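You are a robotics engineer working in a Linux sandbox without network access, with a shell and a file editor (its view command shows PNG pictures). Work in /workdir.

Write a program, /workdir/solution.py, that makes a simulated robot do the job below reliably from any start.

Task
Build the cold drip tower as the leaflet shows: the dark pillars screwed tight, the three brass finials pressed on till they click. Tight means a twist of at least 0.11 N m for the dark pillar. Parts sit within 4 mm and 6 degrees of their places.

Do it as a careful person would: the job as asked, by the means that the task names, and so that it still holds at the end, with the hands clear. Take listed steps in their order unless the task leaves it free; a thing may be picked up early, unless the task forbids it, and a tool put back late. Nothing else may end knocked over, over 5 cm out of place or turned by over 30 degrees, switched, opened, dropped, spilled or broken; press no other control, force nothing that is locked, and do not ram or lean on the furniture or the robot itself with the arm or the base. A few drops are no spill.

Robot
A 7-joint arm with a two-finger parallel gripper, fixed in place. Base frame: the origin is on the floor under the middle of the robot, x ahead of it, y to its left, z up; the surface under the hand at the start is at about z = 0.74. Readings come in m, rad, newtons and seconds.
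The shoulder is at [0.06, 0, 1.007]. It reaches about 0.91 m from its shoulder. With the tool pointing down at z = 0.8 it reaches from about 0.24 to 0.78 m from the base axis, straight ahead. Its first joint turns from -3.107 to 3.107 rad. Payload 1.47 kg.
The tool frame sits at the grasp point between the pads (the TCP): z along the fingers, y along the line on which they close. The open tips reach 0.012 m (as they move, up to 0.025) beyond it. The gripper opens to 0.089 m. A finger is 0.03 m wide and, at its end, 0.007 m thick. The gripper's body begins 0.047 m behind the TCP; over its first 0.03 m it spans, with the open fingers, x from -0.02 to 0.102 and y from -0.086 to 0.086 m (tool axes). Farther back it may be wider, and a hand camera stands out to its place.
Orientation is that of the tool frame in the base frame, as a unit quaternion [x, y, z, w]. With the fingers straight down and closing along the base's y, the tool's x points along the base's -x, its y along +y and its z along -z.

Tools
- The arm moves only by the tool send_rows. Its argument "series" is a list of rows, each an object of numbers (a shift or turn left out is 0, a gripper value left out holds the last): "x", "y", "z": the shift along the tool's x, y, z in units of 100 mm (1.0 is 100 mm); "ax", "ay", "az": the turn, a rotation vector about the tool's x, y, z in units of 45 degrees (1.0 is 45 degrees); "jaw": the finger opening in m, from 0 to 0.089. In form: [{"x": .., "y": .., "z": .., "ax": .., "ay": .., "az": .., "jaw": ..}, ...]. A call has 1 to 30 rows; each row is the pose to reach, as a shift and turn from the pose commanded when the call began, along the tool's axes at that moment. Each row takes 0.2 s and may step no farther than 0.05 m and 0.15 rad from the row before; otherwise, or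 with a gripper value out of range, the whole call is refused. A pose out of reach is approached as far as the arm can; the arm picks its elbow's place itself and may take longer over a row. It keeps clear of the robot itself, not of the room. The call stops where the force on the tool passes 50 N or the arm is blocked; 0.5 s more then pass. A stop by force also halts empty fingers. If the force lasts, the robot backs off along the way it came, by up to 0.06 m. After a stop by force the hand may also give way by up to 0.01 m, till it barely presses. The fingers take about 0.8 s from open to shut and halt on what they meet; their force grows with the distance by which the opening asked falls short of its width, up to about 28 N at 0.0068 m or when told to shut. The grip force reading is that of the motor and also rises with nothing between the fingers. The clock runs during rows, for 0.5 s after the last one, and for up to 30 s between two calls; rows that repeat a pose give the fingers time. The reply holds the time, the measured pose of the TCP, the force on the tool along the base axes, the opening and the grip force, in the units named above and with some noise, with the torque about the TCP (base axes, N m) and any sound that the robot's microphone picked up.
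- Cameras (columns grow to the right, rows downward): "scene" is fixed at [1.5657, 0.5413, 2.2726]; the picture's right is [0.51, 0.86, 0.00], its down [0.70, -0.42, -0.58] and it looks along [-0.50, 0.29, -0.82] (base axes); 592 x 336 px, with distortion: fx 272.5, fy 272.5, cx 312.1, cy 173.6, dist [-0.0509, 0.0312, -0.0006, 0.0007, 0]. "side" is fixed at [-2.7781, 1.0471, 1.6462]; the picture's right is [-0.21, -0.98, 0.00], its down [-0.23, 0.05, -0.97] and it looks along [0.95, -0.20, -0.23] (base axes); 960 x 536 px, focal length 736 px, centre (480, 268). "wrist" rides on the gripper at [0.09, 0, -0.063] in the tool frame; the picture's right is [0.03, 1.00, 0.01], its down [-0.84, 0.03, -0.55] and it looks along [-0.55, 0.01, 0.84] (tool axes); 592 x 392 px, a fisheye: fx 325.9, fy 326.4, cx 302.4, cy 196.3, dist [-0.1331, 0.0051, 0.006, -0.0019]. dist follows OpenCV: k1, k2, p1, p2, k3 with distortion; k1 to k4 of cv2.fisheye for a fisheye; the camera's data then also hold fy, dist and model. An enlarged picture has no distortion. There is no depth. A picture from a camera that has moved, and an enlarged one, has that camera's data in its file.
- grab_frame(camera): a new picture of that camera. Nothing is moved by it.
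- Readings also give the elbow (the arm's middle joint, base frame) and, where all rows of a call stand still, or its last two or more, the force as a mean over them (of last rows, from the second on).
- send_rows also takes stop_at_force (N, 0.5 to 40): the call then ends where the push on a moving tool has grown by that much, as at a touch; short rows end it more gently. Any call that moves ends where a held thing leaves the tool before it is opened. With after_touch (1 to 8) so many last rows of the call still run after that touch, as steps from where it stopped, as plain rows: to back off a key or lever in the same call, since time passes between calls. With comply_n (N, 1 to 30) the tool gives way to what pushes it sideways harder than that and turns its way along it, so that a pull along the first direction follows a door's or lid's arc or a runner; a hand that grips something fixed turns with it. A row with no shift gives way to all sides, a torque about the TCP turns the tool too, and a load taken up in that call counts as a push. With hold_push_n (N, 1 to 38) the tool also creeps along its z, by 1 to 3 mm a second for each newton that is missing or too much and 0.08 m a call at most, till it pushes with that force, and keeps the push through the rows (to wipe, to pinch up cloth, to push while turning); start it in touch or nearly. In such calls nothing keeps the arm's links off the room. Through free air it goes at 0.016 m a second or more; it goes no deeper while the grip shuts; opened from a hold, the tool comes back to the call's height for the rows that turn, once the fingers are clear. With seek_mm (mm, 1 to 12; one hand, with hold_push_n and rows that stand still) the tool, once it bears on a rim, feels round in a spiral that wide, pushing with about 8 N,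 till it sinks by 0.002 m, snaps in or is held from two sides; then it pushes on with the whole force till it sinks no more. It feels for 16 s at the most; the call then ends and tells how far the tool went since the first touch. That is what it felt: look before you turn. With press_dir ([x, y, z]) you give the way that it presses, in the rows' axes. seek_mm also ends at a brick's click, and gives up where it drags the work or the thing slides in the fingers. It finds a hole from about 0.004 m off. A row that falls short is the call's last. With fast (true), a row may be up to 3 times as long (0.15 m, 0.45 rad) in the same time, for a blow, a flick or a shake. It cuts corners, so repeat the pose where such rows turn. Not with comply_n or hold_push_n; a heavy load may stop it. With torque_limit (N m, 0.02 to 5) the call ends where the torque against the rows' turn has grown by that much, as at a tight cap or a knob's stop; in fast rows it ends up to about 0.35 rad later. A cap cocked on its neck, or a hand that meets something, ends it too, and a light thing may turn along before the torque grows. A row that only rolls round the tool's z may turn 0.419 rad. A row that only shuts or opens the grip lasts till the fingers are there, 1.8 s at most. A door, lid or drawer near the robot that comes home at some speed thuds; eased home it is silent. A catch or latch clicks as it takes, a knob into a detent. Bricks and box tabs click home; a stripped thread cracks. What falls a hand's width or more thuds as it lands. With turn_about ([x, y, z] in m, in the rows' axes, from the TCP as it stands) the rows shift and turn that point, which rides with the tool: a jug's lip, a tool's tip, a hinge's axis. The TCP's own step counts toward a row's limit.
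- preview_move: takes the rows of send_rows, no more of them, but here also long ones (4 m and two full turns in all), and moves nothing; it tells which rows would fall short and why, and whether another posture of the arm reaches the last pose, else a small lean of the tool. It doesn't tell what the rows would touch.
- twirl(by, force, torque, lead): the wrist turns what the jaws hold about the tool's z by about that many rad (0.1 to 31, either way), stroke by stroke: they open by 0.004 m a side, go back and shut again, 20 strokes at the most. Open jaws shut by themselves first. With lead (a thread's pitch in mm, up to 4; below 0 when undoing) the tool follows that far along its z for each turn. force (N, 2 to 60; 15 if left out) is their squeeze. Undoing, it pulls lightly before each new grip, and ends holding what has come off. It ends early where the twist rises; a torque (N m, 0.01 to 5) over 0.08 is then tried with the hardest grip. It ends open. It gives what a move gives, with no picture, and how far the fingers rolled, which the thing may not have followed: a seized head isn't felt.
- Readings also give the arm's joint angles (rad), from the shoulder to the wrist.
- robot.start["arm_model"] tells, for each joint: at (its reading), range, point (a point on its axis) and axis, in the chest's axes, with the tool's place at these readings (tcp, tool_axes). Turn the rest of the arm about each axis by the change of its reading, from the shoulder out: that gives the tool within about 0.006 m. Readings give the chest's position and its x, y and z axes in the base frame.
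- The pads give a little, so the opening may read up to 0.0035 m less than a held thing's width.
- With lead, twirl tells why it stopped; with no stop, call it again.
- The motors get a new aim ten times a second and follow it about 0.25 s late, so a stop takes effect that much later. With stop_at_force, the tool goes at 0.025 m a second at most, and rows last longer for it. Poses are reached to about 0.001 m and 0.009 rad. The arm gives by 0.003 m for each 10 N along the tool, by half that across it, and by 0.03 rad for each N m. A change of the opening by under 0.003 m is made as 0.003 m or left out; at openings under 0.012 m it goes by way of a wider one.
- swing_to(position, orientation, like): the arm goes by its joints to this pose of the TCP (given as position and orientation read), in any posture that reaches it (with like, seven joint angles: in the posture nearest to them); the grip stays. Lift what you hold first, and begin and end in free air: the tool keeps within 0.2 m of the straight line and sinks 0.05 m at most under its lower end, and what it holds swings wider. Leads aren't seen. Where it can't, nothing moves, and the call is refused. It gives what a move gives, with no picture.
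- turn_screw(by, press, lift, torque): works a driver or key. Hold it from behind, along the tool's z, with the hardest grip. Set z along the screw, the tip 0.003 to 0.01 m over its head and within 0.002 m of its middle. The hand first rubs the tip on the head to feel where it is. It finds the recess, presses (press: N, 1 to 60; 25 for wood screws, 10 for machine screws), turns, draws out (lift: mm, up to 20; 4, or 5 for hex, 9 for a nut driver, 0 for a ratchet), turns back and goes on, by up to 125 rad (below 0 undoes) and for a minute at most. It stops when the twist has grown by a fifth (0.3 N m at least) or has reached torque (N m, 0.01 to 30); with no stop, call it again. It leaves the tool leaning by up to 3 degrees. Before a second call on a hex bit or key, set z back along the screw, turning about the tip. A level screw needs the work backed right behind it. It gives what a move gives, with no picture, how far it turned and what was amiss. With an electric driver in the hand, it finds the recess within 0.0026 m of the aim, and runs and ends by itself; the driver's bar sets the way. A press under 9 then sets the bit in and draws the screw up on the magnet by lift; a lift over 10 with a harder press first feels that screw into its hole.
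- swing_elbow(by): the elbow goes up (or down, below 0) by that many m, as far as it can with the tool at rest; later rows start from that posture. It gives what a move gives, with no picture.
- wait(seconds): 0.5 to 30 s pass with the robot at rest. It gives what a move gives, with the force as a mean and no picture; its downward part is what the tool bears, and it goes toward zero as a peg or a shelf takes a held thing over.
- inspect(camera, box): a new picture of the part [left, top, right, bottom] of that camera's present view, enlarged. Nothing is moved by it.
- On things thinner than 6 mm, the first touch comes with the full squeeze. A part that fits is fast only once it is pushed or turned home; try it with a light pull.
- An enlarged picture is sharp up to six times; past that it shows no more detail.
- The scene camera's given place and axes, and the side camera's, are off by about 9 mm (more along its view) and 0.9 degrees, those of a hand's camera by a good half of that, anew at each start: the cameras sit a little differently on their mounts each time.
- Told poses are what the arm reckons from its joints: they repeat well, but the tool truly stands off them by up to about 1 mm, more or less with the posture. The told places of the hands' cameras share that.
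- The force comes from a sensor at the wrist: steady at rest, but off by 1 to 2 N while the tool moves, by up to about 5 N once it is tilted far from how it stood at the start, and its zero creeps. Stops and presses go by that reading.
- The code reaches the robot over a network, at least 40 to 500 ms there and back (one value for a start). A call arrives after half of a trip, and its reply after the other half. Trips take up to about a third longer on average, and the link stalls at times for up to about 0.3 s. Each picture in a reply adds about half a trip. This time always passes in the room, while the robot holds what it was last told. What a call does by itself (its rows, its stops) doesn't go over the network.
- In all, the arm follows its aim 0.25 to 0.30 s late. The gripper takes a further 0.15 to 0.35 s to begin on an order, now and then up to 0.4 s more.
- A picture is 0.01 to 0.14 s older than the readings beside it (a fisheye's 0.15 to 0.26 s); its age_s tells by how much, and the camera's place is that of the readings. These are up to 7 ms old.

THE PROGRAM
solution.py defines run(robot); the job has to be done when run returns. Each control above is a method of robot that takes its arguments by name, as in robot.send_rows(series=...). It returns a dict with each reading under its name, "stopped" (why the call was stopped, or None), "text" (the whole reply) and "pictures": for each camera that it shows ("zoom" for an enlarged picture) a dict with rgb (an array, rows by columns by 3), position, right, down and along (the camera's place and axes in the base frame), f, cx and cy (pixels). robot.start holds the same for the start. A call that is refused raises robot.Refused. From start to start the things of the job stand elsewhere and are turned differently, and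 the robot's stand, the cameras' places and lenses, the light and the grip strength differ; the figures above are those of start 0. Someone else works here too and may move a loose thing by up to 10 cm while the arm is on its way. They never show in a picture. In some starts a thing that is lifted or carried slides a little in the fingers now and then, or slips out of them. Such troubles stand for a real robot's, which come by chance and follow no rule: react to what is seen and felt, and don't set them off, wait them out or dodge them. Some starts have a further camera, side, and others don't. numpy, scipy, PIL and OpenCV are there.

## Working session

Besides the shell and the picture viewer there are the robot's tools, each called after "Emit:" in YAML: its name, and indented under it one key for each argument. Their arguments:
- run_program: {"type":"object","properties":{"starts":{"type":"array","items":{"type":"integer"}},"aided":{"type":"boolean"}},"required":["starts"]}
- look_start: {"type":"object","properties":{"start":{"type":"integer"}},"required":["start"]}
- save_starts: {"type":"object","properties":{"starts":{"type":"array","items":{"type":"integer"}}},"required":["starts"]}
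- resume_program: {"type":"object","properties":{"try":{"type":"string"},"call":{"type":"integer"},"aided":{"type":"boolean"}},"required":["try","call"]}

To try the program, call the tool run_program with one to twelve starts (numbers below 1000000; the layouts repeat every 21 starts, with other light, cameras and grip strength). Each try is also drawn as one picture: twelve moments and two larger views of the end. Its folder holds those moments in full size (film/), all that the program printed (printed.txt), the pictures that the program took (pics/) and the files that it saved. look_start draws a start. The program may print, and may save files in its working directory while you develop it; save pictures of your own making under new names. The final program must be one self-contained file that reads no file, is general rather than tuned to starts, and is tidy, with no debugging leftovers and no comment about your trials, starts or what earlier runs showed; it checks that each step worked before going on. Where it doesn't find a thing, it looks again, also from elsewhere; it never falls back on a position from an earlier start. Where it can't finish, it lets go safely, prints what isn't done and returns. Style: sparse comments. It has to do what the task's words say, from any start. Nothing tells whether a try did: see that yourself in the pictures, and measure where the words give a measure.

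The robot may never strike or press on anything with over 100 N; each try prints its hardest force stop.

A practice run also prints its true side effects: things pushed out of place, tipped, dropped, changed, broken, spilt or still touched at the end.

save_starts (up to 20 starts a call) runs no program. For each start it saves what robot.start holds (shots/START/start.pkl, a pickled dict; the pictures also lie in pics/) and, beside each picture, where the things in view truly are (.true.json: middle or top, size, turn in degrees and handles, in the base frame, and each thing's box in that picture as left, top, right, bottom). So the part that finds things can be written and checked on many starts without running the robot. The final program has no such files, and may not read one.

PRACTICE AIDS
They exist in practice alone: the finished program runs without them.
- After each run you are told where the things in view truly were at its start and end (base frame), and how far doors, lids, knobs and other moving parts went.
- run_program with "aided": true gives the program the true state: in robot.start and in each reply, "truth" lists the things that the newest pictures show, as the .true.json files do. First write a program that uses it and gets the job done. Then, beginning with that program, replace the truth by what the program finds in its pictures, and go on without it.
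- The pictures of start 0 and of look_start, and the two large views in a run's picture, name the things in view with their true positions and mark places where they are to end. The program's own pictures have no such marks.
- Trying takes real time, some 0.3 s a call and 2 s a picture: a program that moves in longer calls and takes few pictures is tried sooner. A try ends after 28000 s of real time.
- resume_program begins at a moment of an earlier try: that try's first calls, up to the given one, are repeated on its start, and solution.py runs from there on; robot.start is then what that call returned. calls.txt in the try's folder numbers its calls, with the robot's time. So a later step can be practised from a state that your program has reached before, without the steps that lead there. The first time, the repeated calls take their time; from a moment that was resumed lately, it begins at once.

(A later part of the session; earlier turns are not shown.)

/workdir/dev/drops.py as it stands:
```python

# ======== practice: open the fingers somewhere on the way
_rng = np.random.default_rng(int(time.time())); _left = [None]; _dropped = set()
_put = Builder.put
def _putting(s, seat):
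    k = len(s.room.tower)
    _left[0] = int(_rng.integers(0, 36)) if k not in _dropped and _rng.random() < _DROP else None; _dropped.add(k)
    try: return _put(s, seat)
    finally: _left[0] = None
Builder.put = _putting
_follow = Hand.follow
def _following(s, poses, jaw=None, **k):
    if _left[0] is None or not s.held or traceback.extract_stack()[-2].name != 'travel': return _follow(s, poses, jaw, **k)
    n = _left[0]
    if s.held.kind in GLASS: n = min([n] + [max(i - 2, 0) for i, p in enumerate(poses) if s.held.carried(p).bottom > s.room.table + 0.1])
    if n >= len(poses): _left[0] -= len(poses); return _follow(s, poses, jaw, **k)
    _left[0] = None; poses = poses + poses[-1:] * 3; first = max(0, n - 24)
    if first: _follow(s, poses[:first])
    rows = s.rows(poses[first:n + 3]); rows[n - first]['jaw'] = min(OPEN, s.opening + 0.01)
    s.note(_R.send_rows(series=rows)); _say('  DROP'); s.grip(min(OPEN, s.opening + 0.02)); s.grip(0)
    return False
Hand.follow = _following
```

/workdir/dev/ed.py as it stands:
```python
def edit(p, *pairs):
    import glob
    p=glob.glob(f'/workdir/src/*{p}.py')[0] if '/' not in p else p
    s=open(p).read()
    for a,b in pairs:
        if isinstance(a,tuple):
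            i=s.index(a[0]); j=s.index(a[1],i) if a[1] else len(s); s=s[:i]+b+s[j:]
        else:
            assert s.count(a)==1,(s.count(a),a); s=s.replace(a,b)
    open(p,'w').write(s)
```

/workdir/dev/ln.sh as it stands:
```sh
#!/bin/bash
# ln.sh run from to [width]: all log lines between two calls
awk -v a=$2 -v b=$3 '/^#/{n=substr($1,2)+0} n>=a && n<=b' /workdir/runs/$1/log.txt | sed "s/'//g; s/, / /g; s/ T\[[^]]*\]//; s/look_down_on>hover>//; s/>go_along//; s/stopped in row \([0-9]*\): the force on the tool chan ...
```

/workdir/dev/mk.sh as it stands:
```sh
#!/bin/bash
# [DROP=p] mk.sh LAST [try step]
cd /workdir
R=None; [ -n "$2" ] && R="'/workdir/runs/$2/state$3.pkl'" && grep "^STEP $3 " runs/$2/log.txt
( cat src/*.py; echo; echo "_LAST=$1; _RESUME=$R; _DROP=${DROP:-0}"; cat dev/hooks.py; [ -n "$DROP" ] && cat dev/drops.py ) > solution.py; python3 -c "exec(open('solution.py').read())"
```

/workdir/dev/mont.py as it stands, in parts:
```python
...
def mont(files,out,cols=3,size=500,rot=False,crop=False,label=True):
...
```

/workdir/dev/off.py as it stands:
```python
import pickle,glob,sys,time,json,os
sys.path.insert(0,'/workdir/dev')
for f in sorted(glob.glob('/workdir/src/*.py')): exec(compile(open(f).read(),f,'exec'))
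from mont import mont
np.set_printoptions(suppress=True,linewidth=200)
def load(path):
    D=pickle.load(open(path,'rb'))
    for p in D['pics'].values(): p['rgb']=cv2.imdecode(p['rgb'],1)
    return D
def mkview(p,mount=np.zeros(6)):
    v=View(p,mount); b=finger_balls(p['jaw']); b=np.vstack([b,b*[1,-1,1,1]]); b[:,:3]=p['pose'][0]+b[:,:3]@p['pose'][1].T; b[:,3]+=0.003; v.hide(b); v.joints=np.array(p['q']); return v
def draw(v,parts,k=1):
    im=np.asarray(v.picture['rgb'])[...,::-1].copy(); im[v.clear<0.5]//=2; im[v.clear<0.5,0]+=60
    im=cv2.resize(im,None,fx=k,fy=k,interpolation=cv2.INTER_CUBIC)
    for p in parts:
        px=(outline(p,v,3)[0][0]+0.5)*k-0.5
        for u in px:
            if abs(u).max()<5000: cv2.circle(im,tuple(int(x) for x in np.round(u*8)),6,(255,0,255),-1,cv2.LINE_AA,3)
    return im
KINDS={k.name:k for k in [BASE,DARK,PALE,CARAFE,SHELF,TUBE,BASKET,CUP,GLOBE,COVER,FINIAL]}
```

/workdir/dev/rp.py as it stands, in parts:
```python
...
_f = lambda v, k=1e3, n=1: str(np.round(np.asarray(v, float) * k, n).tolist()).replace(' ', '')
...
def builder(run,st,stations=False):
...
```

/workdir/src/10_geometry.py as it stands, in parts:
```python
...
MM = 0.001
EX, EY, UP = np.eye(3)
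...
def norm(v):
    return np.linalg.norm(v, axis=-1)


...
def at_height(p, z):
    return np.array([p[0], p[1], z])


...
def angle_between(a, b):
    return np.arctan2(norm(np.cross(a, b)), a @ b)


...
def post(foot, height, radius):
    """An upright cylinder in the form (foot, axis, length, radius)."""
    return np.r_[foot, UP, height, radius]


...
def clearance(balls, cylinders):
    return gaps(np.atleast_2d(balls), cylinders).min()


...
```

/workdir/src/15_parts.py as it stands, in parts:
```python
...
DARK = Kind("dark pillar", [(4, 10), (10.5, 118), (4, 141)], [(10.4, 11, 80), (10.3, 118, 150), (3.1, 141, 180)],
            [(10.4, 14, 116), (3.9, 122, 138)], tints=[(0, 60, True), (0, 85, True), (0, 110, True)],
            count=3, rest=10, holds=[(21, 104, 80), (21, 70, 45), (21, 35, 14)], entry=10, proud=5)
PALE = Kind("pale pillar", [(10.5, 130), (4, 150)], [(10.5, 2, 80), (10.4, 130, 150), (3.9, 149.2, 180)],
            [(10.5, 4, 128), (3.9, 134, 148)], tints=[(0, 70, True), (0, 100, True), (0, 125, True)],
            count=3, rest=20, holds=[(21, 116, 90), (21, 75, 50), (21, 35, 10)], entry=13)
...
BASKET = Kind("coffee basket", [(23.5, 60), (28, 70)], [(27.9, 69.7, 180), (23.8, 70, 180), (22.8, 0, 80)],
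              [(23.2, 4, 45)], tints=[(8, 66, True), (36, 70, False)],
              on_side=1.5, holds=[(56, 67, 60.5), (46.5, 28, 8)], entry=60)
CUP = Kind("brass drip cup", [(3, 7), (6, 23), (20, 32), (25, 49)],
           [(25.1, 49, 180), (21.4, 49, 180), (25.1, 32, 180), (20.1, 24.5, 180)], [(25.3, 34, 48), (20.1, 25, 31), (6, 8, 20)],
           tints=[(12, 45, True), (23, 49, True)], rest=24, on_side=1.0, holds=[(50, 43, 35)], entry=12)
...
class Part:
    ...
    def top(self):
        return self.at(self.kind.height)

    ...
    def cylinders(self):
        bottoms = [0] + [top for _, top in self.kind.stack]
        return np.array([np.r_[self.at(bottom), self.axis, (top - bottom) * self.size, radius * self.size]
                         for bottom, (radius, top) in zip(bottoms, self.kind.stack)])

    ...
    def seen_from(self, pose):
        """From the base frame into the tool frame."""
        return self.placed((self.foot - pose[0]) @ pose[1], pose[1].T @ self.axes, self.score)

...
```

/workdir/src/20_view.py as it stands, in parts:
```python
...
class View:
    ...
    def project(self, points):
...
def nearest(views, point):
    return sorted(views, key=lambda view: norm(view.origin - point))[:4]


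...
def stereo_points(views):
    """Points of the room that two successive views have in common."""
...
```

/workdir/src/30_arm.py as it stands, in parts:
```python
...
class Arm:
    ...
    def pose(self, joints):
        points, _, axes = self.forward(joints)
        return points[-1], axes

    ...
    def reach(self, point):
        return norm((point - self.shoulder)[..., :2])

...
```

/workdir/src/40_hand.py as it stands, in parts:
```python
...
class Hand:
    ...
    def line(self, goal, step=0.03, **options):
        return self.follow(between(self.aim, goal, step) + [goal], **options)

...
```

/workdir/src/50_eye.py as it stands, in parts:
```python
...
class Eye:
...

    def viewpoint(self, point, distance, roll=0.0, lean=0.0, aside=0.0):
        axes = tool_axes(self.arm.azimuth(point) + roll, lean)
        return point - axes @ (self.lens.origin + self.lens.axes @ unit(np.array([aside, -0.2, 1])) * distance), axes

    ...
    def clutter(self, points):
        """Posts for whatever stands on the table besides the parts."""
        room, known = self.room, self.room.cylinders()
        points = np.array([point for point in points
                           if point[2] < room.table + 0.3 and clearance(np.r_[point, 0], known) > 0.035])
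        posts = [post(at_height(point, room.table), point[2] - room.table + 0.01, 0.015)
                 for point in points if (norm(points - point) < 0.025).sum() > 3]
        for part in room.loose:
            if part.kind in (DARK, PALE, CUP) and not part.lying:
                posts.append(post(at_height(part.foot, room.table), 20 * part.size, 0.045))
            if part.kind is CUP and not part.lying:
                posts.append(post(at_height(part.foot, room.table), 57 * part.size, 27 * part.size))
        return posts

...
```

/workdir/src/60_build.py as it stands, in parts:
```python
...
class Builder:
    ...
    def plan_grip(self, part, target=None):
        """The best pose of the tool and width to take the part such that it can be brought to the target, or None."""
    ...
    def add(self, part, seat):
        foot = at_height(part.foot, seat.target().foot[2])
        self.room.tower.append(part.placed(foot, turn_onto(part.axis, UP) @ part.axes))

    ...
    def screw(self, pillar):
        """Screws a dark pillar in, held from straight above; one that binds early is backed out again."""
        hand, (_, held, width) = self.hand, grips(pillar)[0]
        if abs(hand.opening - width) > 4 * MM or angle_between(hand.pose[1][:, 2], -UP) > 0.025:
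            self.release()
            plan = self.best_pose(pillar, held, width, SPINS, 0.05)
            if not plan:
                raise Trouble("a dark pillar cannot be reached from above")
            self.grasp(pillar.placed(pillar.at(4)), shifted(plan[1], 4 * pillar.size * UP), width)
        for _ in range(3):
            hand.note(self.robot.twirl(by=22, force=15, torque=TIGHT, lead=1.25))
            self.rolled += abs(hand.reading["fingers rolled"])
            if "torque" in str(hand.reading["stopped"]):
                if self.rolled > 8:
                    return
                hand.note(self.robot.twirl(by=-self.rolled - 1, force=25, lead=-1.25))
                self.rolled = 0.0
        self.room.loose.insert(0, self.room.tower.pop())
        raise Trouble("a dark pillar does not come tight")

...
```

```bash
cd /workdir && cat > /tmp/t.py <<'E'
exec(open('/workdir/dev/rp.py').read())
b=builder('038_start56',7,True); room=b.room
p=[x for x in room.loose if x.kind is BASKET][0]
print(_f(p.foot), b.hand.arm.reach(p.foot), b.plan_grip(p) is not None)
F=np.array(room.fixtures); g=np.array([clearance(np.r_[p.top,0],f[None]) for f in F])
for k in np.argsort(g)[:12]: print(k,_f(F[k][:3],1e3,0),_f(F[k][3:6],1,2),_f(F[k][6:]),_f(g[k]))
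print(len(F)); fx=room.fixtures
room.fixtures=[f for f in fx if abs(f[5])<0.5]; print('leaflet only',b.plan_grip(p) is not None)
room.fixtures=[f for f in fx if abs(f[5])>0.5]; print('posts only',b.plan_grip(p) is not None)
ims=[]
for v in nearest([v for _,v in b.eye.stations],p.middle):
    im=draw(v,[p],2)
    for f in fx:
        a,c=(v.project(np.array([f[:3],f[:3]+f[6]*f[3:6]]))*2).astype(int)
        if abs(np.r_[a,c]).max()<3000: cv2.line(im,tuple(map(int,a)),tuple(map(int,c)),(0,0,255),1)
    ims.append(im)
mont(ims,'/tmp/a.png',2,760)
E
python3 /tmp/t.py
```

```text
[682.4,-238.7,738.0] 0.6667520529482444 False
31 [640.0,-220.0,738.0] [0.0,0.0,1.0] [184.0,15.0] 31.5
81 [574.0,-329.0,738.0] [0.0,0.0,1.0] [21.0,45.0] 109.2
74 [526.0,-290.0,738.0] [0.0,0.0,1.0] [21.0,45.0] 130.2
79 [541.0,-365.0,738.0] [0.0,0.0,1.0] [21.0,45.0] 153.7
75 [501.0,-348.0,738.0] [0.0,0.0,1.0] [21.0,45.0] 175.0
5 [726.0,-57.0,802.0] [0.16,0.99,-0.0] [426.8,8.0] 186.9
6 [733.0,-58.0,814.0] [0.16,0.99,-0.0] [426.8,8.0] 187.1
4 [719.0,-56.0,790.0] [0.16,0.99,-0.0] [426.8,8.0] 187.3
7 [740.0,-59.0,826.0] [0.16,0.99,-0.0] [426.8,8.0] 188.1
3 [713.0,-54.0,778.0] [0.16,0.99,-0.0] [426.8,8.0] 188.4
80 [538.0,-414.0,738.0] [0.0,0.0,1.0] [21.0,45.0] 189.7
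8 [747.0,-60.0,838.0] [0.16,0.99,-0.0] [426.8,8.0] 190.0
82
leaflet only True
posts only False
```

View /tmp/a.png

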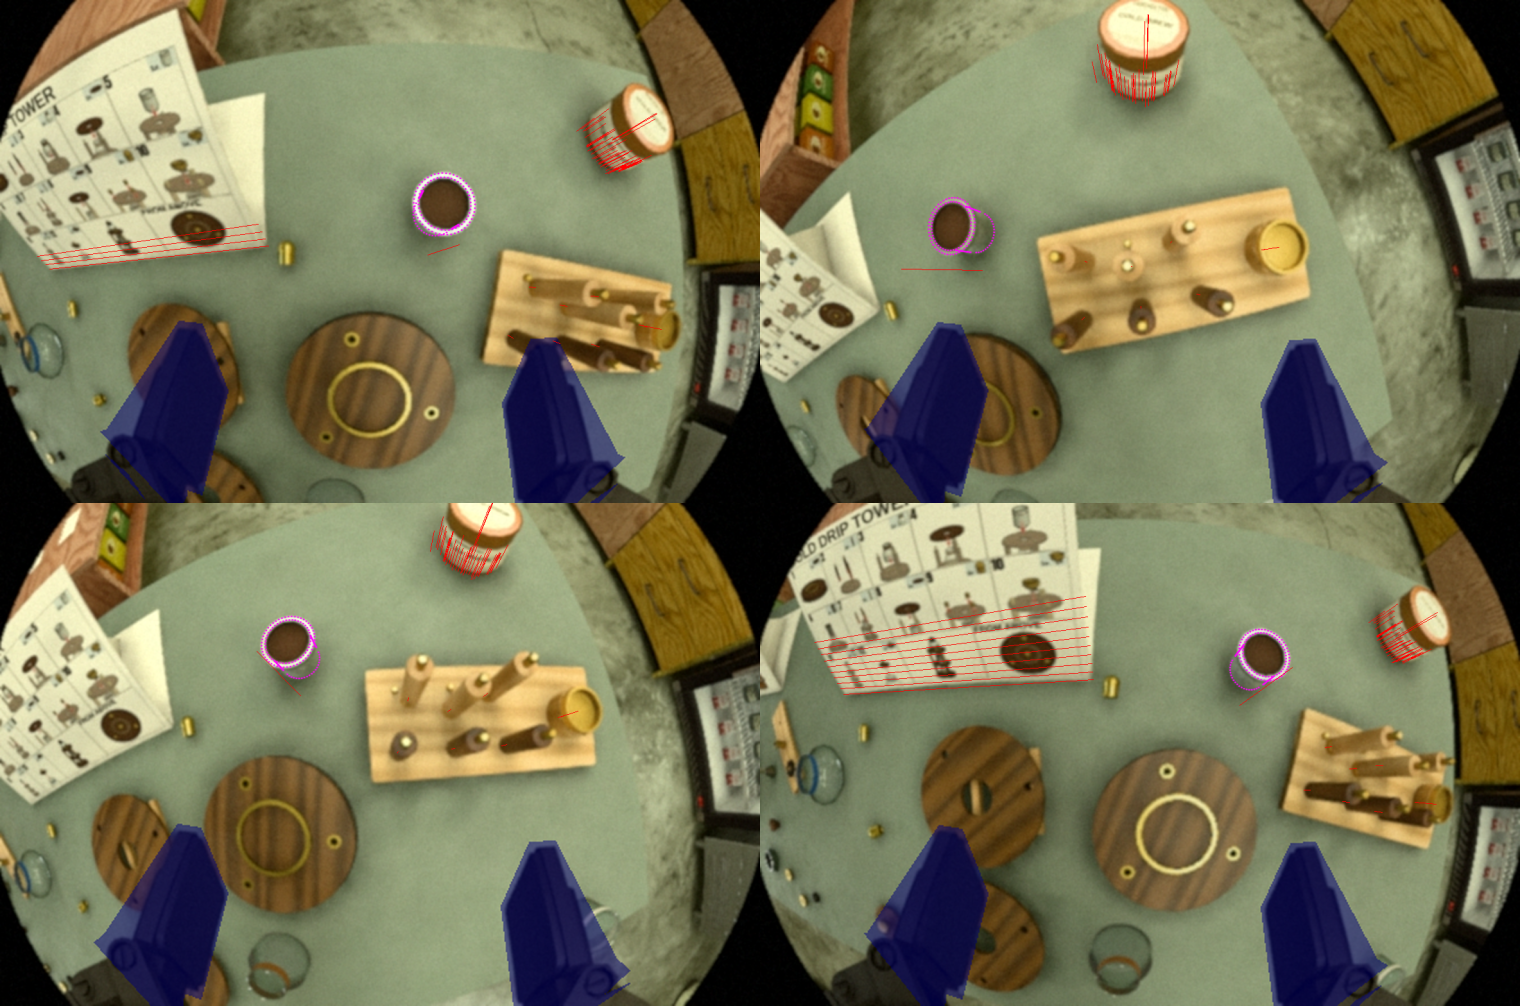

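```bash
cd /workdir && cat > dev/t_posts.py <<'E'
exec(open('/workdir/dev/rp.py').read())
from scipy.cluster.hierarchy import fclusterdata
ims=[]; seen=set()
for d in sorted(glob.glob('/workdir/runs/03*/state1.pkl'))[::-1]:
    run=d.split('/')[-2]
    if run[4:] in seen: continue
    seen.add(run[4:]); b=builder(run,1,True); room=b.room; views=[v for _,v in b.eye.stations]
    pts=stereo_points(views); room.fixtures=[f for f in room.fixtures if abs(f[5])<0.5]
    P=np.array([f for f in b.eye.clutter(pts) if f[7]==0.015]); out=[]
    if len(P):
      lab=fclusterdata(P[:,:2],0.04,'distance') if len(P)>1 else np.ones(1)
      for k in set(lab):
        Q=P[lab==k]; top=Q[Q[:,6].argmax()]; c=top[:3]+(top[6]-0.01)*UP; near=min(norm((p.middle-c)[:2]) for p in room.loose+room.tower)
        hs=np.sort(Q[:,6])
        out.append(f'{len(Q)}:h{top[6]*1e3:.0f}/{np.median(hs)*1e3:.0f}:d{near*1e3:.0f}')
        if near<0.2 and (len(Q)<8 or top[6]>0.12):
            v=nearest(views,c)[1]; im=draw(v,[],2)
            for f in Q:
                a,e=(v.project(np.array([f[:3],f[:3]+f[6]*f[3:6]]))*2).astype(int)
                if abs(np.r_[a,e]).max()<3000: cv2.line(im,tuple(map(int,a)),tuple(map(int,e)),(0,0,255),1)
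            u=np.clip((v.project((c+top[:3])/2)*2).astype(int),0,[1183,783])+150; im=np.pad(im,((150,150),(150,150),(0,0)))[u[1]-120:u[1]+120,u[0]-120:u[0]+120].copy()
            cv2.putText(im,run[9:]+' '+out[-1],(2,14),0,0.5,(0,255,255),1); ims.append(im)
    print(run,*out,flush=True)
mont(ims,'/tmp/a.png',6,240)
E
python3 dev/t_posts.py
```

```text
038_start59 9:h75/68:d225
038_start56 47:h125/62:d208 1:h184/184:d47
038_start55 4:h59/58:d196
038_start54 4:h171/161:d32
038_start53 12:h89/58:d203
038_start52 21:h73/67:d279
038_start50 5:h75/64:d214
038_start49 1:h66/66:d149
035_start60 6:h88/68:d205 4:h132/132:d467 24:h85/56:d477
035_start51 4:h83/78:d237
035_start47 12:h79/60:d246
035_start46
035_start45 10:h69/61:d193
035_start43 7:h86/64:d216
035_start30 5:h-674/-674:d1891
034_start48
034_start42 4:h77/67:d356 4:h83/82:d460
034_start20
032_start58
032_start57 21:h77/64:d208
032_start44 11:h96/67:d210
031_start16 4:h122/121:d317
031_start1 4:h309/307:d159 16:h87/66:d221
030_start14 19:h84/74:d192
```

View /tmp/a.png

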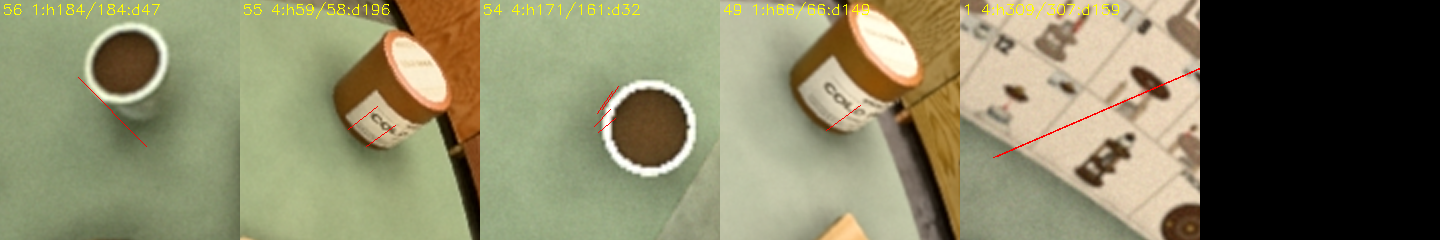

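```bash
cd /workdir && dev/ln.sh 038_start56 196 207 210; python3 - <<'E'
exec(open('dev/ed.py').read())
edit('eye',
(('        room, known = self.room, self.room.cylinders()\n        points = np.array([point','        for part in room.loose:\n            if part.kind in (DARK, PALE, CUP)'),
'''        room, known = self.room, self.room.cylinders()[1:]
        points = np.array([point for point in points if 0.035 < point[2] - room.table < 0.3
                           and clearance(np.linspace(np.r_[point, 0], np.r_[point[:2], room.table, 0], 8), known) > 0.045])
        posts = [post(at_height(point, room.table), point[2] - room.table + 0.035, 0.015)
                 for point in points if (norm(points - point) < 0.025).sum() > 3]
'''))
E
python3 dev/t_posts.py
```

```text
#196 503s put>bring>hover>travel 14  p[472.4,-181.3,927.4] F[0.3,0.0,-0.5] w21.2 q[-0.5,-0.0,0.1,2.2,0.0,1.0,-0.1] 
#197 505s put>bring>hover>travel 6  p[472.4,-181.6,927.4] F[0.2,-0.1,-0.5] w21.2 q[-0.5,-0.0,0.1,2.2,0.0,1.0,-0.1] 
#198 506s put>bring>measure_held>zoom>rest 1  p[472.4,-181.6,927.4] F[0.2,-0.1,-0.5] w21.2 q[-0.5,-0.0,0.1,2.2,0.0,1.0,-0.1] 
  held 199 dark 0.86 foot moved [1.9,0.2,28.2] turned [-0.002,-0.007,-0.0]
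#200 508s put>track>measure>zoom>rest 1  p[472.4,-181.6,927.4] F[0.2,-0.1,-0.5] w21.2 q[-0.5,-0.0,0.1,2.2,0.0,1.0,-0.1] 
  measure 201 base True 0.99 [505.3,-120.1,738.0] moved [-0.5,0.5,0.0] axis [0.0,0.0] spin 1.1
#202 510s put>lower>settle 3 {5} p[468.4,-180.0,920.1] F[0.4,0.2,-0.3] w21.2 q[-0.5,-0.0,0.1,2.2,0.0,0.9,-0.1] 
#203 512s put>lower>feel 12 {4} p[467.8,-180.1,912.3] F[0.4,-0.1,0.3] w21.2 q[-0.5,-0.0,0.1,2.2,0.0,0.9,-0.1] touch7
  lowered 203 True [-1.1,-0.1,6.9] F [0.4,-0.1,0.3]
#204 533s secure>screw twirl {by: 22 force: 15 torque: 0.15 lead: 1.25} p[468.5,-179.9,909.1] F[0.3,0.0,0.0] w0.0 q[-0.4,-0.0,0.0,2.2,0.0,0.9,-0.4] fingers rolled: 2.793 strokes: 2 stopped: the grip shut on not
  twirl 204  [0.4,-0.1,0.2] fingers rolled: 2.793 strokes: 2 stopped: the grip shut on nothing
#205 536s secure>screw twirl {by: 22 force: 15 torque: 0.15 lead: 1.25} p[468.5,-179.9,909.1] F[0.3,-0.0,0.0] w0.0 q[-0.4,-0.0,0.0,2.2,0.0,0.9,-0.4] fingers rolled: 0.0 strokes: 0 stopped: the jaws are shut and
  twirl 205  [0.2,0.2,0.1] fingers rolled: 0.0 strokes: 0 stopped: the jaws are shut and hold nothing
#206 538s secure>screw twirl {by: 22 force: 15 torque: 0.15 lead: 1.25} p[468.5,-179.9,909.1] F[0.3,-0.0,0.1] w0.0 q[-0.4,-0.0,0.0,2.2,0.0,0.9,-0.4] fingers rolled: 0.0 strokes: 0 stopped: the jaws are shut and
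  twirl 206  [0.3,0.0,0.1] fingers rolled: 0.0 strokes: 0 stopped: the jaws are shut and hold nothing
  TROUBLE 206 a dark pillar does not come tight
#207 540s recover>release>grip 2  p[468.5,-179.9,909.1] F[0.3,0.0,0.0] w32.8 q[-0.4,-0.0,0.0,2.2,0.0,0.9,-0.4] 
038_start59 9:h100/93:d225
038_start56 47:h150/87:d208
038_start55 4:h84/83:d196
038_start54
038_start53 12:h114/83:d203
038_start52 21:h98/92:d279
038_start50 5:h100/89:d214
038_start49 1:h91/91:d149
035_start60 6:h113/93:d205 4:h157/157:d467 24:h110/81:d477
035_start51 4:h108/103:d237
035_start47 12:h104/85:d246
035_start46
035_start45 10:h94/86:d193
035_start43 7:h111/89:d216
035_start30
034_start48
034_start42 4:h102/92:d356 4:h108/107:d460
034_start20
032_start58
032_start57 21:h102/89:d208
032_start44 11:h121/92:d210
031_start16 4:h147/146:d317
031_start1 16:h112/91:d221
030_start14 19:h109/99:d192
```

```bash
cd /workdir && grep -n "0.035 < point" src/50_eye.py && python3 - <<'E'
exec(open('dev/ed.py').read())
edit('build',
('''        if abs(hand.opening - width) > 4 * MM or angle_between(hand.pose[1][:, 2], -UP) > 0.025:
''','''        if norm(pillar.seen_from(hand.pose).foot - held.foot) > 0.015 or angle_between(hand.pose[1][:, 2], -UP) > 0.025:
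'''))
E
dev/mk.sh 20
```

```text
152:        points = np.array([point for point in points if 0.035 < point[2] - room.table < 0.3
```

Emit:
run_program:
  starts: [56,61,62,63,64,65,66,67]
  aided: true

```text
start 56: the program ran to its end; ended at 1708 s after 812 calls; force stops 0; side effects: none; picture: runs/039_start56/film.png
truly, at the start (base frame, m): tower base middle [0.506, -0.12, 0.756], turned 151.0 degrees; glass carafe middle [0.361, -0.036, 0.786], turned -90.0 degrees; round shelf middle [0.386, 0.146, 0.756], turned -45.0 degrees; round shelf middle [0.574, 0.108, 0.756], turned -56.0 degrees; glass tube middle [0.213, -0.409, 0.782], turned -7.0 degrees; coffee basket middle [0.683, -0.237, 0.774], turned -111.0 degrees; pale pillar middle [0.575, -0.328, 0.838], turned -156.0 degrees; pale pillar middle [0.542, -0.364, 0.838], turned 103.0 degrees; pale pillar middle [0.539, -0.413, 0.838], turned 162.0 degrees; brass drip cup middle [0.471, -0.494, 0.789], turned 85.0 degrees; glass globe middle [0.632, 0.388, 0.792], turned -155.0 degrees; globe cover middle [0.394, 0.327, 0.755], turned 129.0 degrees; dark pillar middle [0.527, -0.289, 0.822], turned 46.0 degrees; dark pillar middle [0.501, -0.347, 0.822], turned 126.0 degrees; dark pillar middle [0.476, -0.404, 0.822], turned -100.0 degrees; brass finial middle [0.54, 0.307, 0.747], turned -78.0 degrees
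truly, at the end (base frame, m): tower base middle [0.505, -0.119, 0.756], turned 151.0 degrees; glass carafe middle [0.504, -0.12, 0.815], turned -110.0 degrees; round shelf middle [0.505, -0.119, 0.886], turned -89.0 degrees; round shelf middle [0.505, -0.12, 1.033], turned -89.0 degrees; glass tube middle [0.506, -0.12, 0.923], turned 47.0 degrees; coffee basket middle [0.506, -0.121, 0.941], turned -108.0 degrees; pale pillar middle [0.471, -0.18, 0.97], turned -157.0 degrees; pale pillar middle [0.574, -0.119, 0.97], turned -158.0 degrees; pale pillar middle [0.469, -0.059, 0.97], turned -168.0 degrees; brass drip cup middle [0.505, -0.121, 1.029], turned 115.0 degrees; glass globe middle [0.505, -0.12, 1.095], turned 161.0 degrees; globe cover middle [0.506, -0.12, 1.158], turned 71.0 degrees; dark pillar middle [0.574, -0.118, 0.831], turned -91.0 degrees; dark pillar middle [0.469, -0.06, 0.831], turned -20.0 degrees; dark pillar middle [0.471, -0.18, 0.831], turned 83.0 degrees; brass finial middle [0.471, -0.18, 1.051], turned 168.0 degrees
The tower is built.

start 61: the program ran to its end; ended at 1356 s after 634 calls; force stops 0; side effects: none; picture: runs/039_start61/film.png
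truly, at the start (base frame, m): tower base middle [0.499, -0.069, 0.756], turned -107.0 degrees; glass carafe middle [0.354, -0.133, 0.786], turned 108.0 degrees; round shelf middle [0.343, 0.192, 0.758], turned 63.0 degrees; round shelf middle [0.514, 0.235, 0.758], turned -32.0 degrees; glass tube middle [0.29, -0.321, 0.783], turned 102.0 degrees; coffee basket middle [0.376, -0.261, 0.775], turned -163.0 degrees; pale pillar middle [0.627, -0.26, 0.838], turned 58.0 degrees; pale pillar middle [0.606, -0.306, 0.838], turned -148.0 degrees; pale pillar middle [0.608, -0.387, 0.838], turned -151.0 degrees; brass drip cup middle [0.563, -0.438, 0.789], turned 69.0 degrees; glass globe middle [0.263, 0.386, 0.792], turned -36.0 degrees; globe cover middle [0.543, 0.431, 0.755], turned 60.0 degrees; dark pillar middle [0.575, -0.226, 0.823], turned 23.0 degrees; dark pillar middle [0.562, -0.287, 0.823], turned -165.0 degrees; dark pillar middle [0.549, -0.349, 0.823], turned 66.0 degrees; brass finial middle [0.468, 0.394, 0.748], turned 143.0 degrees
truly, at the end (base frame, m): tower base middle [0.499, -0.069, 0.756], turned -108.0 degrees; glass carafe middle [0.498, -0.068, 0.816], turned 117.0 degrees; round shelf middle [0.499, -0.069, 0.886], turned 12.0 degrees; round shelf middle [0.499, -0.069, 1.033], turned -108.0 degrees; glass tube middle [0.499, -0.069, 0.923], turned 168.0 degrees; coffee basket middle [0.499, -0.069, 0.942], turned -140.0 degrees; pale pillar middle [0.484, -0.001, 0.971], turned 18.0 degrees; pale pillar middle [0.448, -0.116, 0.971], turned -138.0 degrees; pale pillar middle [0.565, -0.089, 0.971], turned -121.0 degrees; brass drip cup middle [0.499, -0.069, 1.029], turned 98.0 degrees; glass globe middle [0.499, -0.069, 1.096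], turned -107.0 degrees; globe cover middle [0.499, -0.069, 1.159], turned 10.0 degrees; dark pillar middle [0.484, -0.001, 0.831], turned -109.0 degrees; dark pillar middle [0.448, -0.115, 0.831], turned 43.0 degrees; dark pillar middle [0.565, -0.09, 0.831], turned -115.0 degrees; brass finial middle [0.565, -0.089, 1.051], turned -111.0 degrees
The tower is built.

start 62: the program ran to its end; ended at 1207 s after 626 calls; force stops 0; side effects: none; picture: runs/039_start62/film.png
truly, at the start (base frame, m): tower base middle [0.441, 0.316, 0.748], turned 25.0 degrees; glass carafe middle [0.412, 0.06, 0.775], turned -60.0 degrees; round shelf middle [0.174, 0.398, 0.751], turned 169.0 degrees; round shelf middle [0.319, 0.526, 0.751], turned -3.0 degrees; glass tube middle [0.004, 0.596, 0.772], turned -13.0 degrees; coffee basket middle [0.524, -0.067, 0.765], turned -51.0 degrees; pale pillar middle [0.593, 0.19, 0.822], turned -16.0 degrees; pale pillar middle [0.624, 0.148, 0.822], turned -77.0 degrees; pale pillar middle [0.694, 0.083, 0.822], turned 91.0 degrees; brass drip cup middle [0.723, 0.022, 0.778], turned -118.0 degrees; glass globe middle [0.304, 0.182, 0.78], turned 47.0 degrees; globe cover middle [0.26, 0.632, 0.747], turned -51.0 degrees; dark pillar middle [0.558, 0.121, 0.808], turned 67.0 degrees; dark pillar middle [0.602, 0.085, 0.808], turned -149.0 degrees; dark pillar middle [0.646, 0.049, 0.808], turned 43.0 degrees; brass finial middle [0.526, 0.466, 0.74], turned -32.0 degrees
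truly, at the end (base frame, m): tower base middle [0.44, 0.316, 0.748], turned 24.0 degrees; glass carafe middle [0.439, 0.316, 0.802], turned -20.0 degrees; round shelf middle [0.441, 0.315, 1.0], turned 144.0 degrees; round shelf middle [0.44, 0.315, 0.866], turned -96.0 degrees; glass tube middle [0.44, 0.315, 0.9], turned -73.0 degrees; coffee basket middle [0.44, 0.316, 0.917], turned -1.0 degrees; pale pillar middle [0.503, 0.309, 0.943], turned 44.0 degrees; pale pillar middle [0.403, 0.264, 0.943], turned -47.0 degrees; pale pillar middle [0.414, 0.373, 0.943], turned 121.0 degrees; brass drip cup middle [0.44, 0.315, 0.996], turned -88.0 degrees; glass globe middle [0.439, 0.314, 1.057], turned 79.0 degrees; globe cover middle [0.439, 0.315, 1.114], turned -77.0 degrees; dark pillar middle [0.414, 0.373, 0.816], turned -166.0 degrees; dark pillar middle [0.403, 0.265, 0.816], turned -57.0 degrees; dark pillar middle [0.502, 0.309, 0.816], turned 141.0 degrees; brass finial middle [0.503, 0.309, 1.016], turned -126.0 degrees
The tower is built.

start 63: the program ran to its end; ended at 1459 s after 803 calls; force stops 0; side effects: none; picture: runs/039_start63/film.png
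truly, at the start (base frame, m): tower base middle [0.337, 0.348, 0.757], turned -113.0 degrees; glass carafe middle [-0.123, 0.547, 0.784], turned 74.0 degrees; round shelf middle [0.09, 0.398, 0.759], turned -10.0 degrees; round shelf middle [0.239, 0.595, 0.759], turned 16.0 degrees; glass tube middle [0.435, 0.212, 0.78], turned 79.0 degrees; coffee basket middle [0.553, 0.114, 0.773], turned -125.0 degrees; pale pillar middle [0.534, 0.349, 0.83], turned -130.0 degrees; pale pillar middle [0.572, 0.285, 0.83], turned 84.0 degrees; pale pillar middle [0.612, 0.255, 0.83], turned 25.0 degrees; brass drip cup middle [0.669, 0.214, 0.786], turned -3.0 degrees; glass globe middle [0.616, 0.046, 0.789], turned 121.0 degrees; globe cover middle [-0.03, 0.424, 0.756], turned 100.0 degrees; dark pillar middle [0.492, 0.286, 0.816], turned -107.0 degrees; dark pillar middle [0.541, 0.257, 0.816], turned 3.0 degrees; dark pillar middle [0.59, 0.228, 0.816], turned -109.0 degrees; brass finial middle [-0.041, 0.678, 0.749], turned -73.0 degrees
truly, at the end (base frame, m): tower base middle [0.334, 0.348, 0.757], turned -112.0 degrees; glass carafe middle [0.334, 0.348, 0.81], turned 4.0 degrees; round shelf middle [0.09, 0.398, 0.759], turned -10.0 degrees; round shelf middle [0.334, 0.348, 0.873], turned 7.0 degrees; glass tube middle [0.335, 0.348, 0.907], turned 118.0 degrees; coffee basket middle [0.334, 0.348, 0.923], turned -55.0 degrees; pale pillar middle [0.285, 0.31, 0.949], turned -141.0 degrees; pale pillar middle [0.392, 0.324, 0.949], turned 143.0 degrees; pale pillar middle [0.613, 0.254, 0.83], turned 125.0 degrees; brass drip cup middle [0.669, 0.214, 0.786], turned -3.0 degrees; glass globe middle [0.616, 0.046, 0.789], turned 121.0 degrees; globe cover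 middle [-0.03, 0.424, 0.756], turned 100.0 degrees; dark pillar middle [0.285, 0.31, 0.824], turned -153.0 degrees; dark pillar middle [0.325, 0.41, 0.824], turned -77.0 degrees; dark pillar middle [0.392, 0.325, 0.824], turned 170.0 degrees; brass finial middle [-0.041, 0.678, 0.749], turned -73.0 degrees
Stopped: the hand met something in its way. Not done: pale pillar, round shelf, brass finial, brass finial, brass finial, brass drip cup, glass globe, globe cover.

start 64: the program ran to its end; ended at 1190 s after 592 calls; force stops 0; side effects: none; picture: runs/039_start64/film.png
truly, at the start (base frame, m): tower base middle [0.53, 0.183, 0.757], turned -60.0 degrees; glass carafe middle [0.133, 0.48, 0.784], turned -32.0 degrees; round shelf middle [0.243, 0.317, 0.76], turned 31.0 degrees; round shelf middle [0.418, 0.419, 0.76], turned -3.0 degrees; glass tube middle [0.647, -0.223, 0.781], turned 143.0 degrees; coffee basket middle [0.373, 0.145, 0.773], turned 145.0 degrees; pale pillar middle [0.633, 0.113, 0.83], turned -120.0 degrees; pale pillar middle [0.694, 0.063, 0.83], turned -136.0 degrees; pale pillar middle [0.734, 0.047, 0.83], turned -155.0 degrees; brass drip cup middle [0.801, -0.016, 0.787], turned 4.0 degrees; glass globe middle [0.472, 0.009, 0.789], turned -123.0 degrees; globe cover middle [0.202, 0.631, 0.756], turned -104.0 degrees; dark pillar middle [0.622, 0.049, 0.816], turned -76.0 degrees; dark pillar middle [0.672, 0.022, 0.816], turned -66.0 degrees; dark pillar middle [0.721, -0.004, 0.816], turned 14.0 degrees; brass finial middle [0.354, 0.571, 0.749], turned -178.0 degrees
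truly, at the end (base frame, m): tower base middle [0.53, 0.182, 0.757], turned -61.0 degrees; glass carafe middle [0.529, 0.181, 0.81], turned -82.0 degrees; round shelf middle [0.529, 0.182, 0.873], turned -61.0 degrees; round shelf middle [0.53, 0.182, 1.005], turned -61.0 degrees; glass tube middle [0.53, 0.182, 0.907], turned -176.0 degrees; coffee basket middle [0.53, 0.181, 0.923], turned 101.0 degrees; pale pillar middle [0.584, 0.212, 0.949], turned -90.0 degrees; pale pillar middle [0.476, 0.214, 0.949], turned -116.0 degrees; pale pillar middle [0.529, 0.12, 0.949], turned -125.0 degrees; brass drip cup middle [0.53, 0.181, 1.001], turned 35.0 degrees; glass globe middle [0.529, 0.181, 1.061], turned -99.0 degrees; globe cover middle [0.53, 0.181, 1.117], turned -162.0 degrees; dark pillar middle [0.584, 0.212, 0.824], turned 169.0 degrees; dark pillar middle [0.476, 0.214, 0.824], turned -178.0 degrees; dark pillar middle [0.529, 0.12, 0.824], turned -119.0 degrees; brass finial middle [0.584, 0.212, 1.021], turned 134.0 degrees
The tower is built.

start 65: the program ran to its end; ended at 1759 s after 932 calls; force stops 0; side effects: none; picture: runs/039_start65/film.png
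truly, at the start (base frame, m): tower base middle [0.448, 0.057, 0.762], turned -82.0 degrees; glass carafe middle [0.455, -0.345, 0.791], turned -8.0 degrees; round shelf middle [0.354, 0.228, 0.762], turned 101.0 degrees; round shelf middle [0.564, 0.258, 0.759], turned -55.0 degrees; glass tube middle [0.461, -0.149, 0.787], turned -90.0 degrees; coffee basket middle [0.507, -0.213, 0.78], turned -122.0 degrees; pale pillar middle [0.667, -0.132, 0.842], turned 77.0 degrees; pale pillar middle [0.642, -0.176, 0.842], turned 5.0 degrees; pale pillar middle [0.684, -0.216, 0.842], turned 149.0 degrees; brass drip cup middle [0.67, -0.323, 0.794], turned -50.0 degrees; glass globe middle [0.283, 0.466, 0.797], turned -90.0 degrees; globe cover middle [0.402, 0.563, 0.761], turned 73.0 degrees; dark pillar middle [0.594, -0.131, 0.826], turned 24.0 degrees; dark pillar middle [0.607, -0.191, 0.826], turned -35.0 degrees; dark pillar middle [0.621, -0.25, 0.826], turned 94.0 degrees; brass finial middle [0.51, 0.487, 0.754], turned -35.0 degrees
truly, at the end (base frame, m): tower base middle [0.447, 0.057, 0.762], turned -83.0 degrees; glass carafe middle [0.448, 0.058, 0.82], turned 43.0 degrees; round shelf middle [0.447, 0.057, 0.888], turned 97.0 degrees; round shelf middle [0.447, 0.057, 1.031], turned -82.0 degrees; glass tube middle [0.446, 0.057, 0.924], turned 57.0 degrees; coffee basket middle [0.446, 0.057, 0.942], turned -96.0 degrees; pale pillar middle [0.406, 0.11, 0.97], turned 65.0 degrees; pale pillar middle [0.421, -0.005, 0.97], turned 23.0 degrees; pale pillar middle [0.514, 0.065, 0.97], turned -175.0 degrees; brass drip cup middle [0.447, 0.058, 1.027], turned -10.0 degrees; glass globe middle [0.447, 0.058, 1.092], turned 166.0 degrees; globe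 cover middle [0.447, 0.058, 1.153], turned 25.0 degrees; dark pillar middle [0.514, 0.066, 0.835], turned 117.0 degrees; dark pillar middle [0.406, 0.111, 0.835], turned 53.0 degrees; dark pillar middle [0.421, -0.005, 0.835], turned 175.0 degrees; brass finial middle [0.406, 0.11, 1.049], turned 161.0 degrees
The tower is built.

start 66: the program ran to its end; ended at 1498 s after 624 calls; force stops 0; side effects: none; picture: runs/039_start66/film.png
truly, at the start (base frame, m): tower base middle [0.601, 0.195, 0.768], turned -63.0 degrees; glass carafe middle [0.488, -0.093, 0.799], turned -4.0 degrees; round shelf middle [0.304, 0.271, 0.77], turned -87.0 degrees; round shelf middle [0.476, 0.362, 0.77], turned -7.0 degrees; glass tube middle [0.357, 0.091, 0.795], turned -173.0 degrees; coffee basket middle [0.485, 0.112, 0.787], turned 30.0 degrees; pale pillar middle [0.723, 0.031, 0.852], turned -143.0 degrees; pale pillar middle [0.74, -0.003, 0.852], turned 57.0 degrees; pale pillar middle [0.807, -0.063, 0.852], turned -152.0 degrees; brass drip cup middle [0.82, -0.137, 0.802], turned -23.0 degrees; glass globe middle [0.093, 0.408, 0.805], turned 148.0 degrees; globe cover middle [0.249, 0.524, 0.767], turned 25.0 degrees; dark pillar middle [0.658, 0.01, 0.836], turned -87.0 degrees; dark pillar middle [0.699, -0.04, 0.836], turned -19.0 degrees; dark pillar middle [0.74, -0.09, 0.836], turned -122.0 degrees; brass finial middle [0.179, 0.394, 0.759], turned -60.0 degrees
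truly, at the end (base frame, m): tower base middle [0.6, 0.194, 0.768], turned -63.0 degrees; glass carafe middle [0.599, 0.194, 0.829], turned 36.0 degrees; round shelf middle [0.599, 0.194, 0.901], turned -63.0 degrees; round shelf middle [0.599, 0.194, 1.052], turned -63.0 degrees; glass tube middle [0.6, 0.194, 0.94], turned -174.0 degrees; coffee basket middle [0.6, 0.194, 0.959], turned 164.0 degrees; pale pillar middle [0.54, 0.233, 0.988], turned -53.0 degrees; pale pillar middle [0.596, 0.123, 0.988], turned 67.0 degrees; pale pillar middle [0.663, 0.226, 0.988], turned -122.0 degrees; brass drip cup middle [0.6, 0.194, 1.048], turned 7.0 degrees; glass globe middle [0.599, 0.194, 1.117], turned 78.0 degrees; globe cover middle [0.6, 0.193, 1.181], turned -22.0 degrees; dark pillar middle [0.664, 0.226, 0.845], turned -59.0 degrees; dark pillar middle [0.596, 0.123, 0.845], turned -64.0 degrees; dark pillar middle [0.541, 0.233, 0.845], turned -106.0 degrees; brass finial middle [0.54, 0.233, 1.071], turned 158.0 degrees
The tower is built.

start 67: the program ran to its end; ended at 2116 s after 1076 calls; force stops 0; side effects: none; picture: runs/039_start67/film.png
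truly, at the start (base frame, m): tower base middle [0.506, -0.263, 0.755], turned 7.0 degrees; glass carafe middle [0.391, 0.196, 0.784], turned -43.0 degrees; round shelf middle [0.398, 0.047, 0.755], turned 85.0 degrees; round shelf middle [0.583, 0.018, 0.755], turned -46.0 degrees; glass tube middle [0.293, -0.418, 0.781], turned 32.0 degrees; coffee basket middle [0.343, -0.546, 0.773], turned 101.0 degrees; pale pillar middle [0.478, -0.435, 0.836], turned 74.0 degrees; pale pillar middle [0.468, -0.498, 0.836], turned -112.0 degrees; pale pillar middle [0.465, -0.585, 0.836], turned -137.0 degrees; brass drip cup middle [0.442, -0.657, 0.787], turned -124.0 degrees; glass globe middle [0.311, -0.208, 0.79], turned -88.0 degrees; globe cover middle [0.563, 0.291, 0.754], turned 32.0 degrees; dark pillar middle [0.426, -0.446, 0.82], turned -173.0 degrees; dark pillar middle [0.421, -0.509, 0.82], turned -55.0 degrees; dark pillar middle [0.417, -0.571, 0.82], turned -171.0 degrees; brass finial middle [0.478, 0.252, 0.746], turned -119.0 degrees
truly, at the end (base frame, m): tower base middle [0.504, -0.263, 0.755], turned 6.0 degrees; glass carafe middle [0.504, -0.263, 0.813], turned 154.0 degrees; round shelf middle [0.504, -0.263, 0.883], turned 6.0 degrees; round shelf middle [0.504, -0.262, 1.029], turned -114.0 degrees; glass tube middle [0.504, -0.262, 0.92], turned 62.0 degrees; coffee basket middle [0.505, -0.262, 0.939], turned 142.0 degrees; pale pillar middle [0.566, -0.29, 0.967], turned 74.0 degrees; pale pillar middle [0.496, -0.195, 0.967], turned -82.0 degrees; pale pillar middle [0.449, -0.303, 0.967], turned -117.0 degrees; brass drip cup middle [0.442, -0.657, 0.787], turned -124.0 degrees; glass globe middle [0.311, -0.208, 0.79], turned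 -88.0 degrees; globe cover middle [0.563, 0.291, 0.754], turned 32.0 degrees; dark pillar middle [0.497, -0.195, 0.829], turned -179.0 degrees; dark pillar middle [0.449, -0.304, 0.829], turned -134.0 degrees; dark pillar middle [0.567, -0.291, 0.829], turned 176.0 degrees; brass finial middle [0.478, 0.252, 0.746], turned -119.0 degrees
Stopped: the brass finial cannot be gripped where it is. Not done: brass finial, brass finial, brass drip cup, glass globe, globe cover.
```

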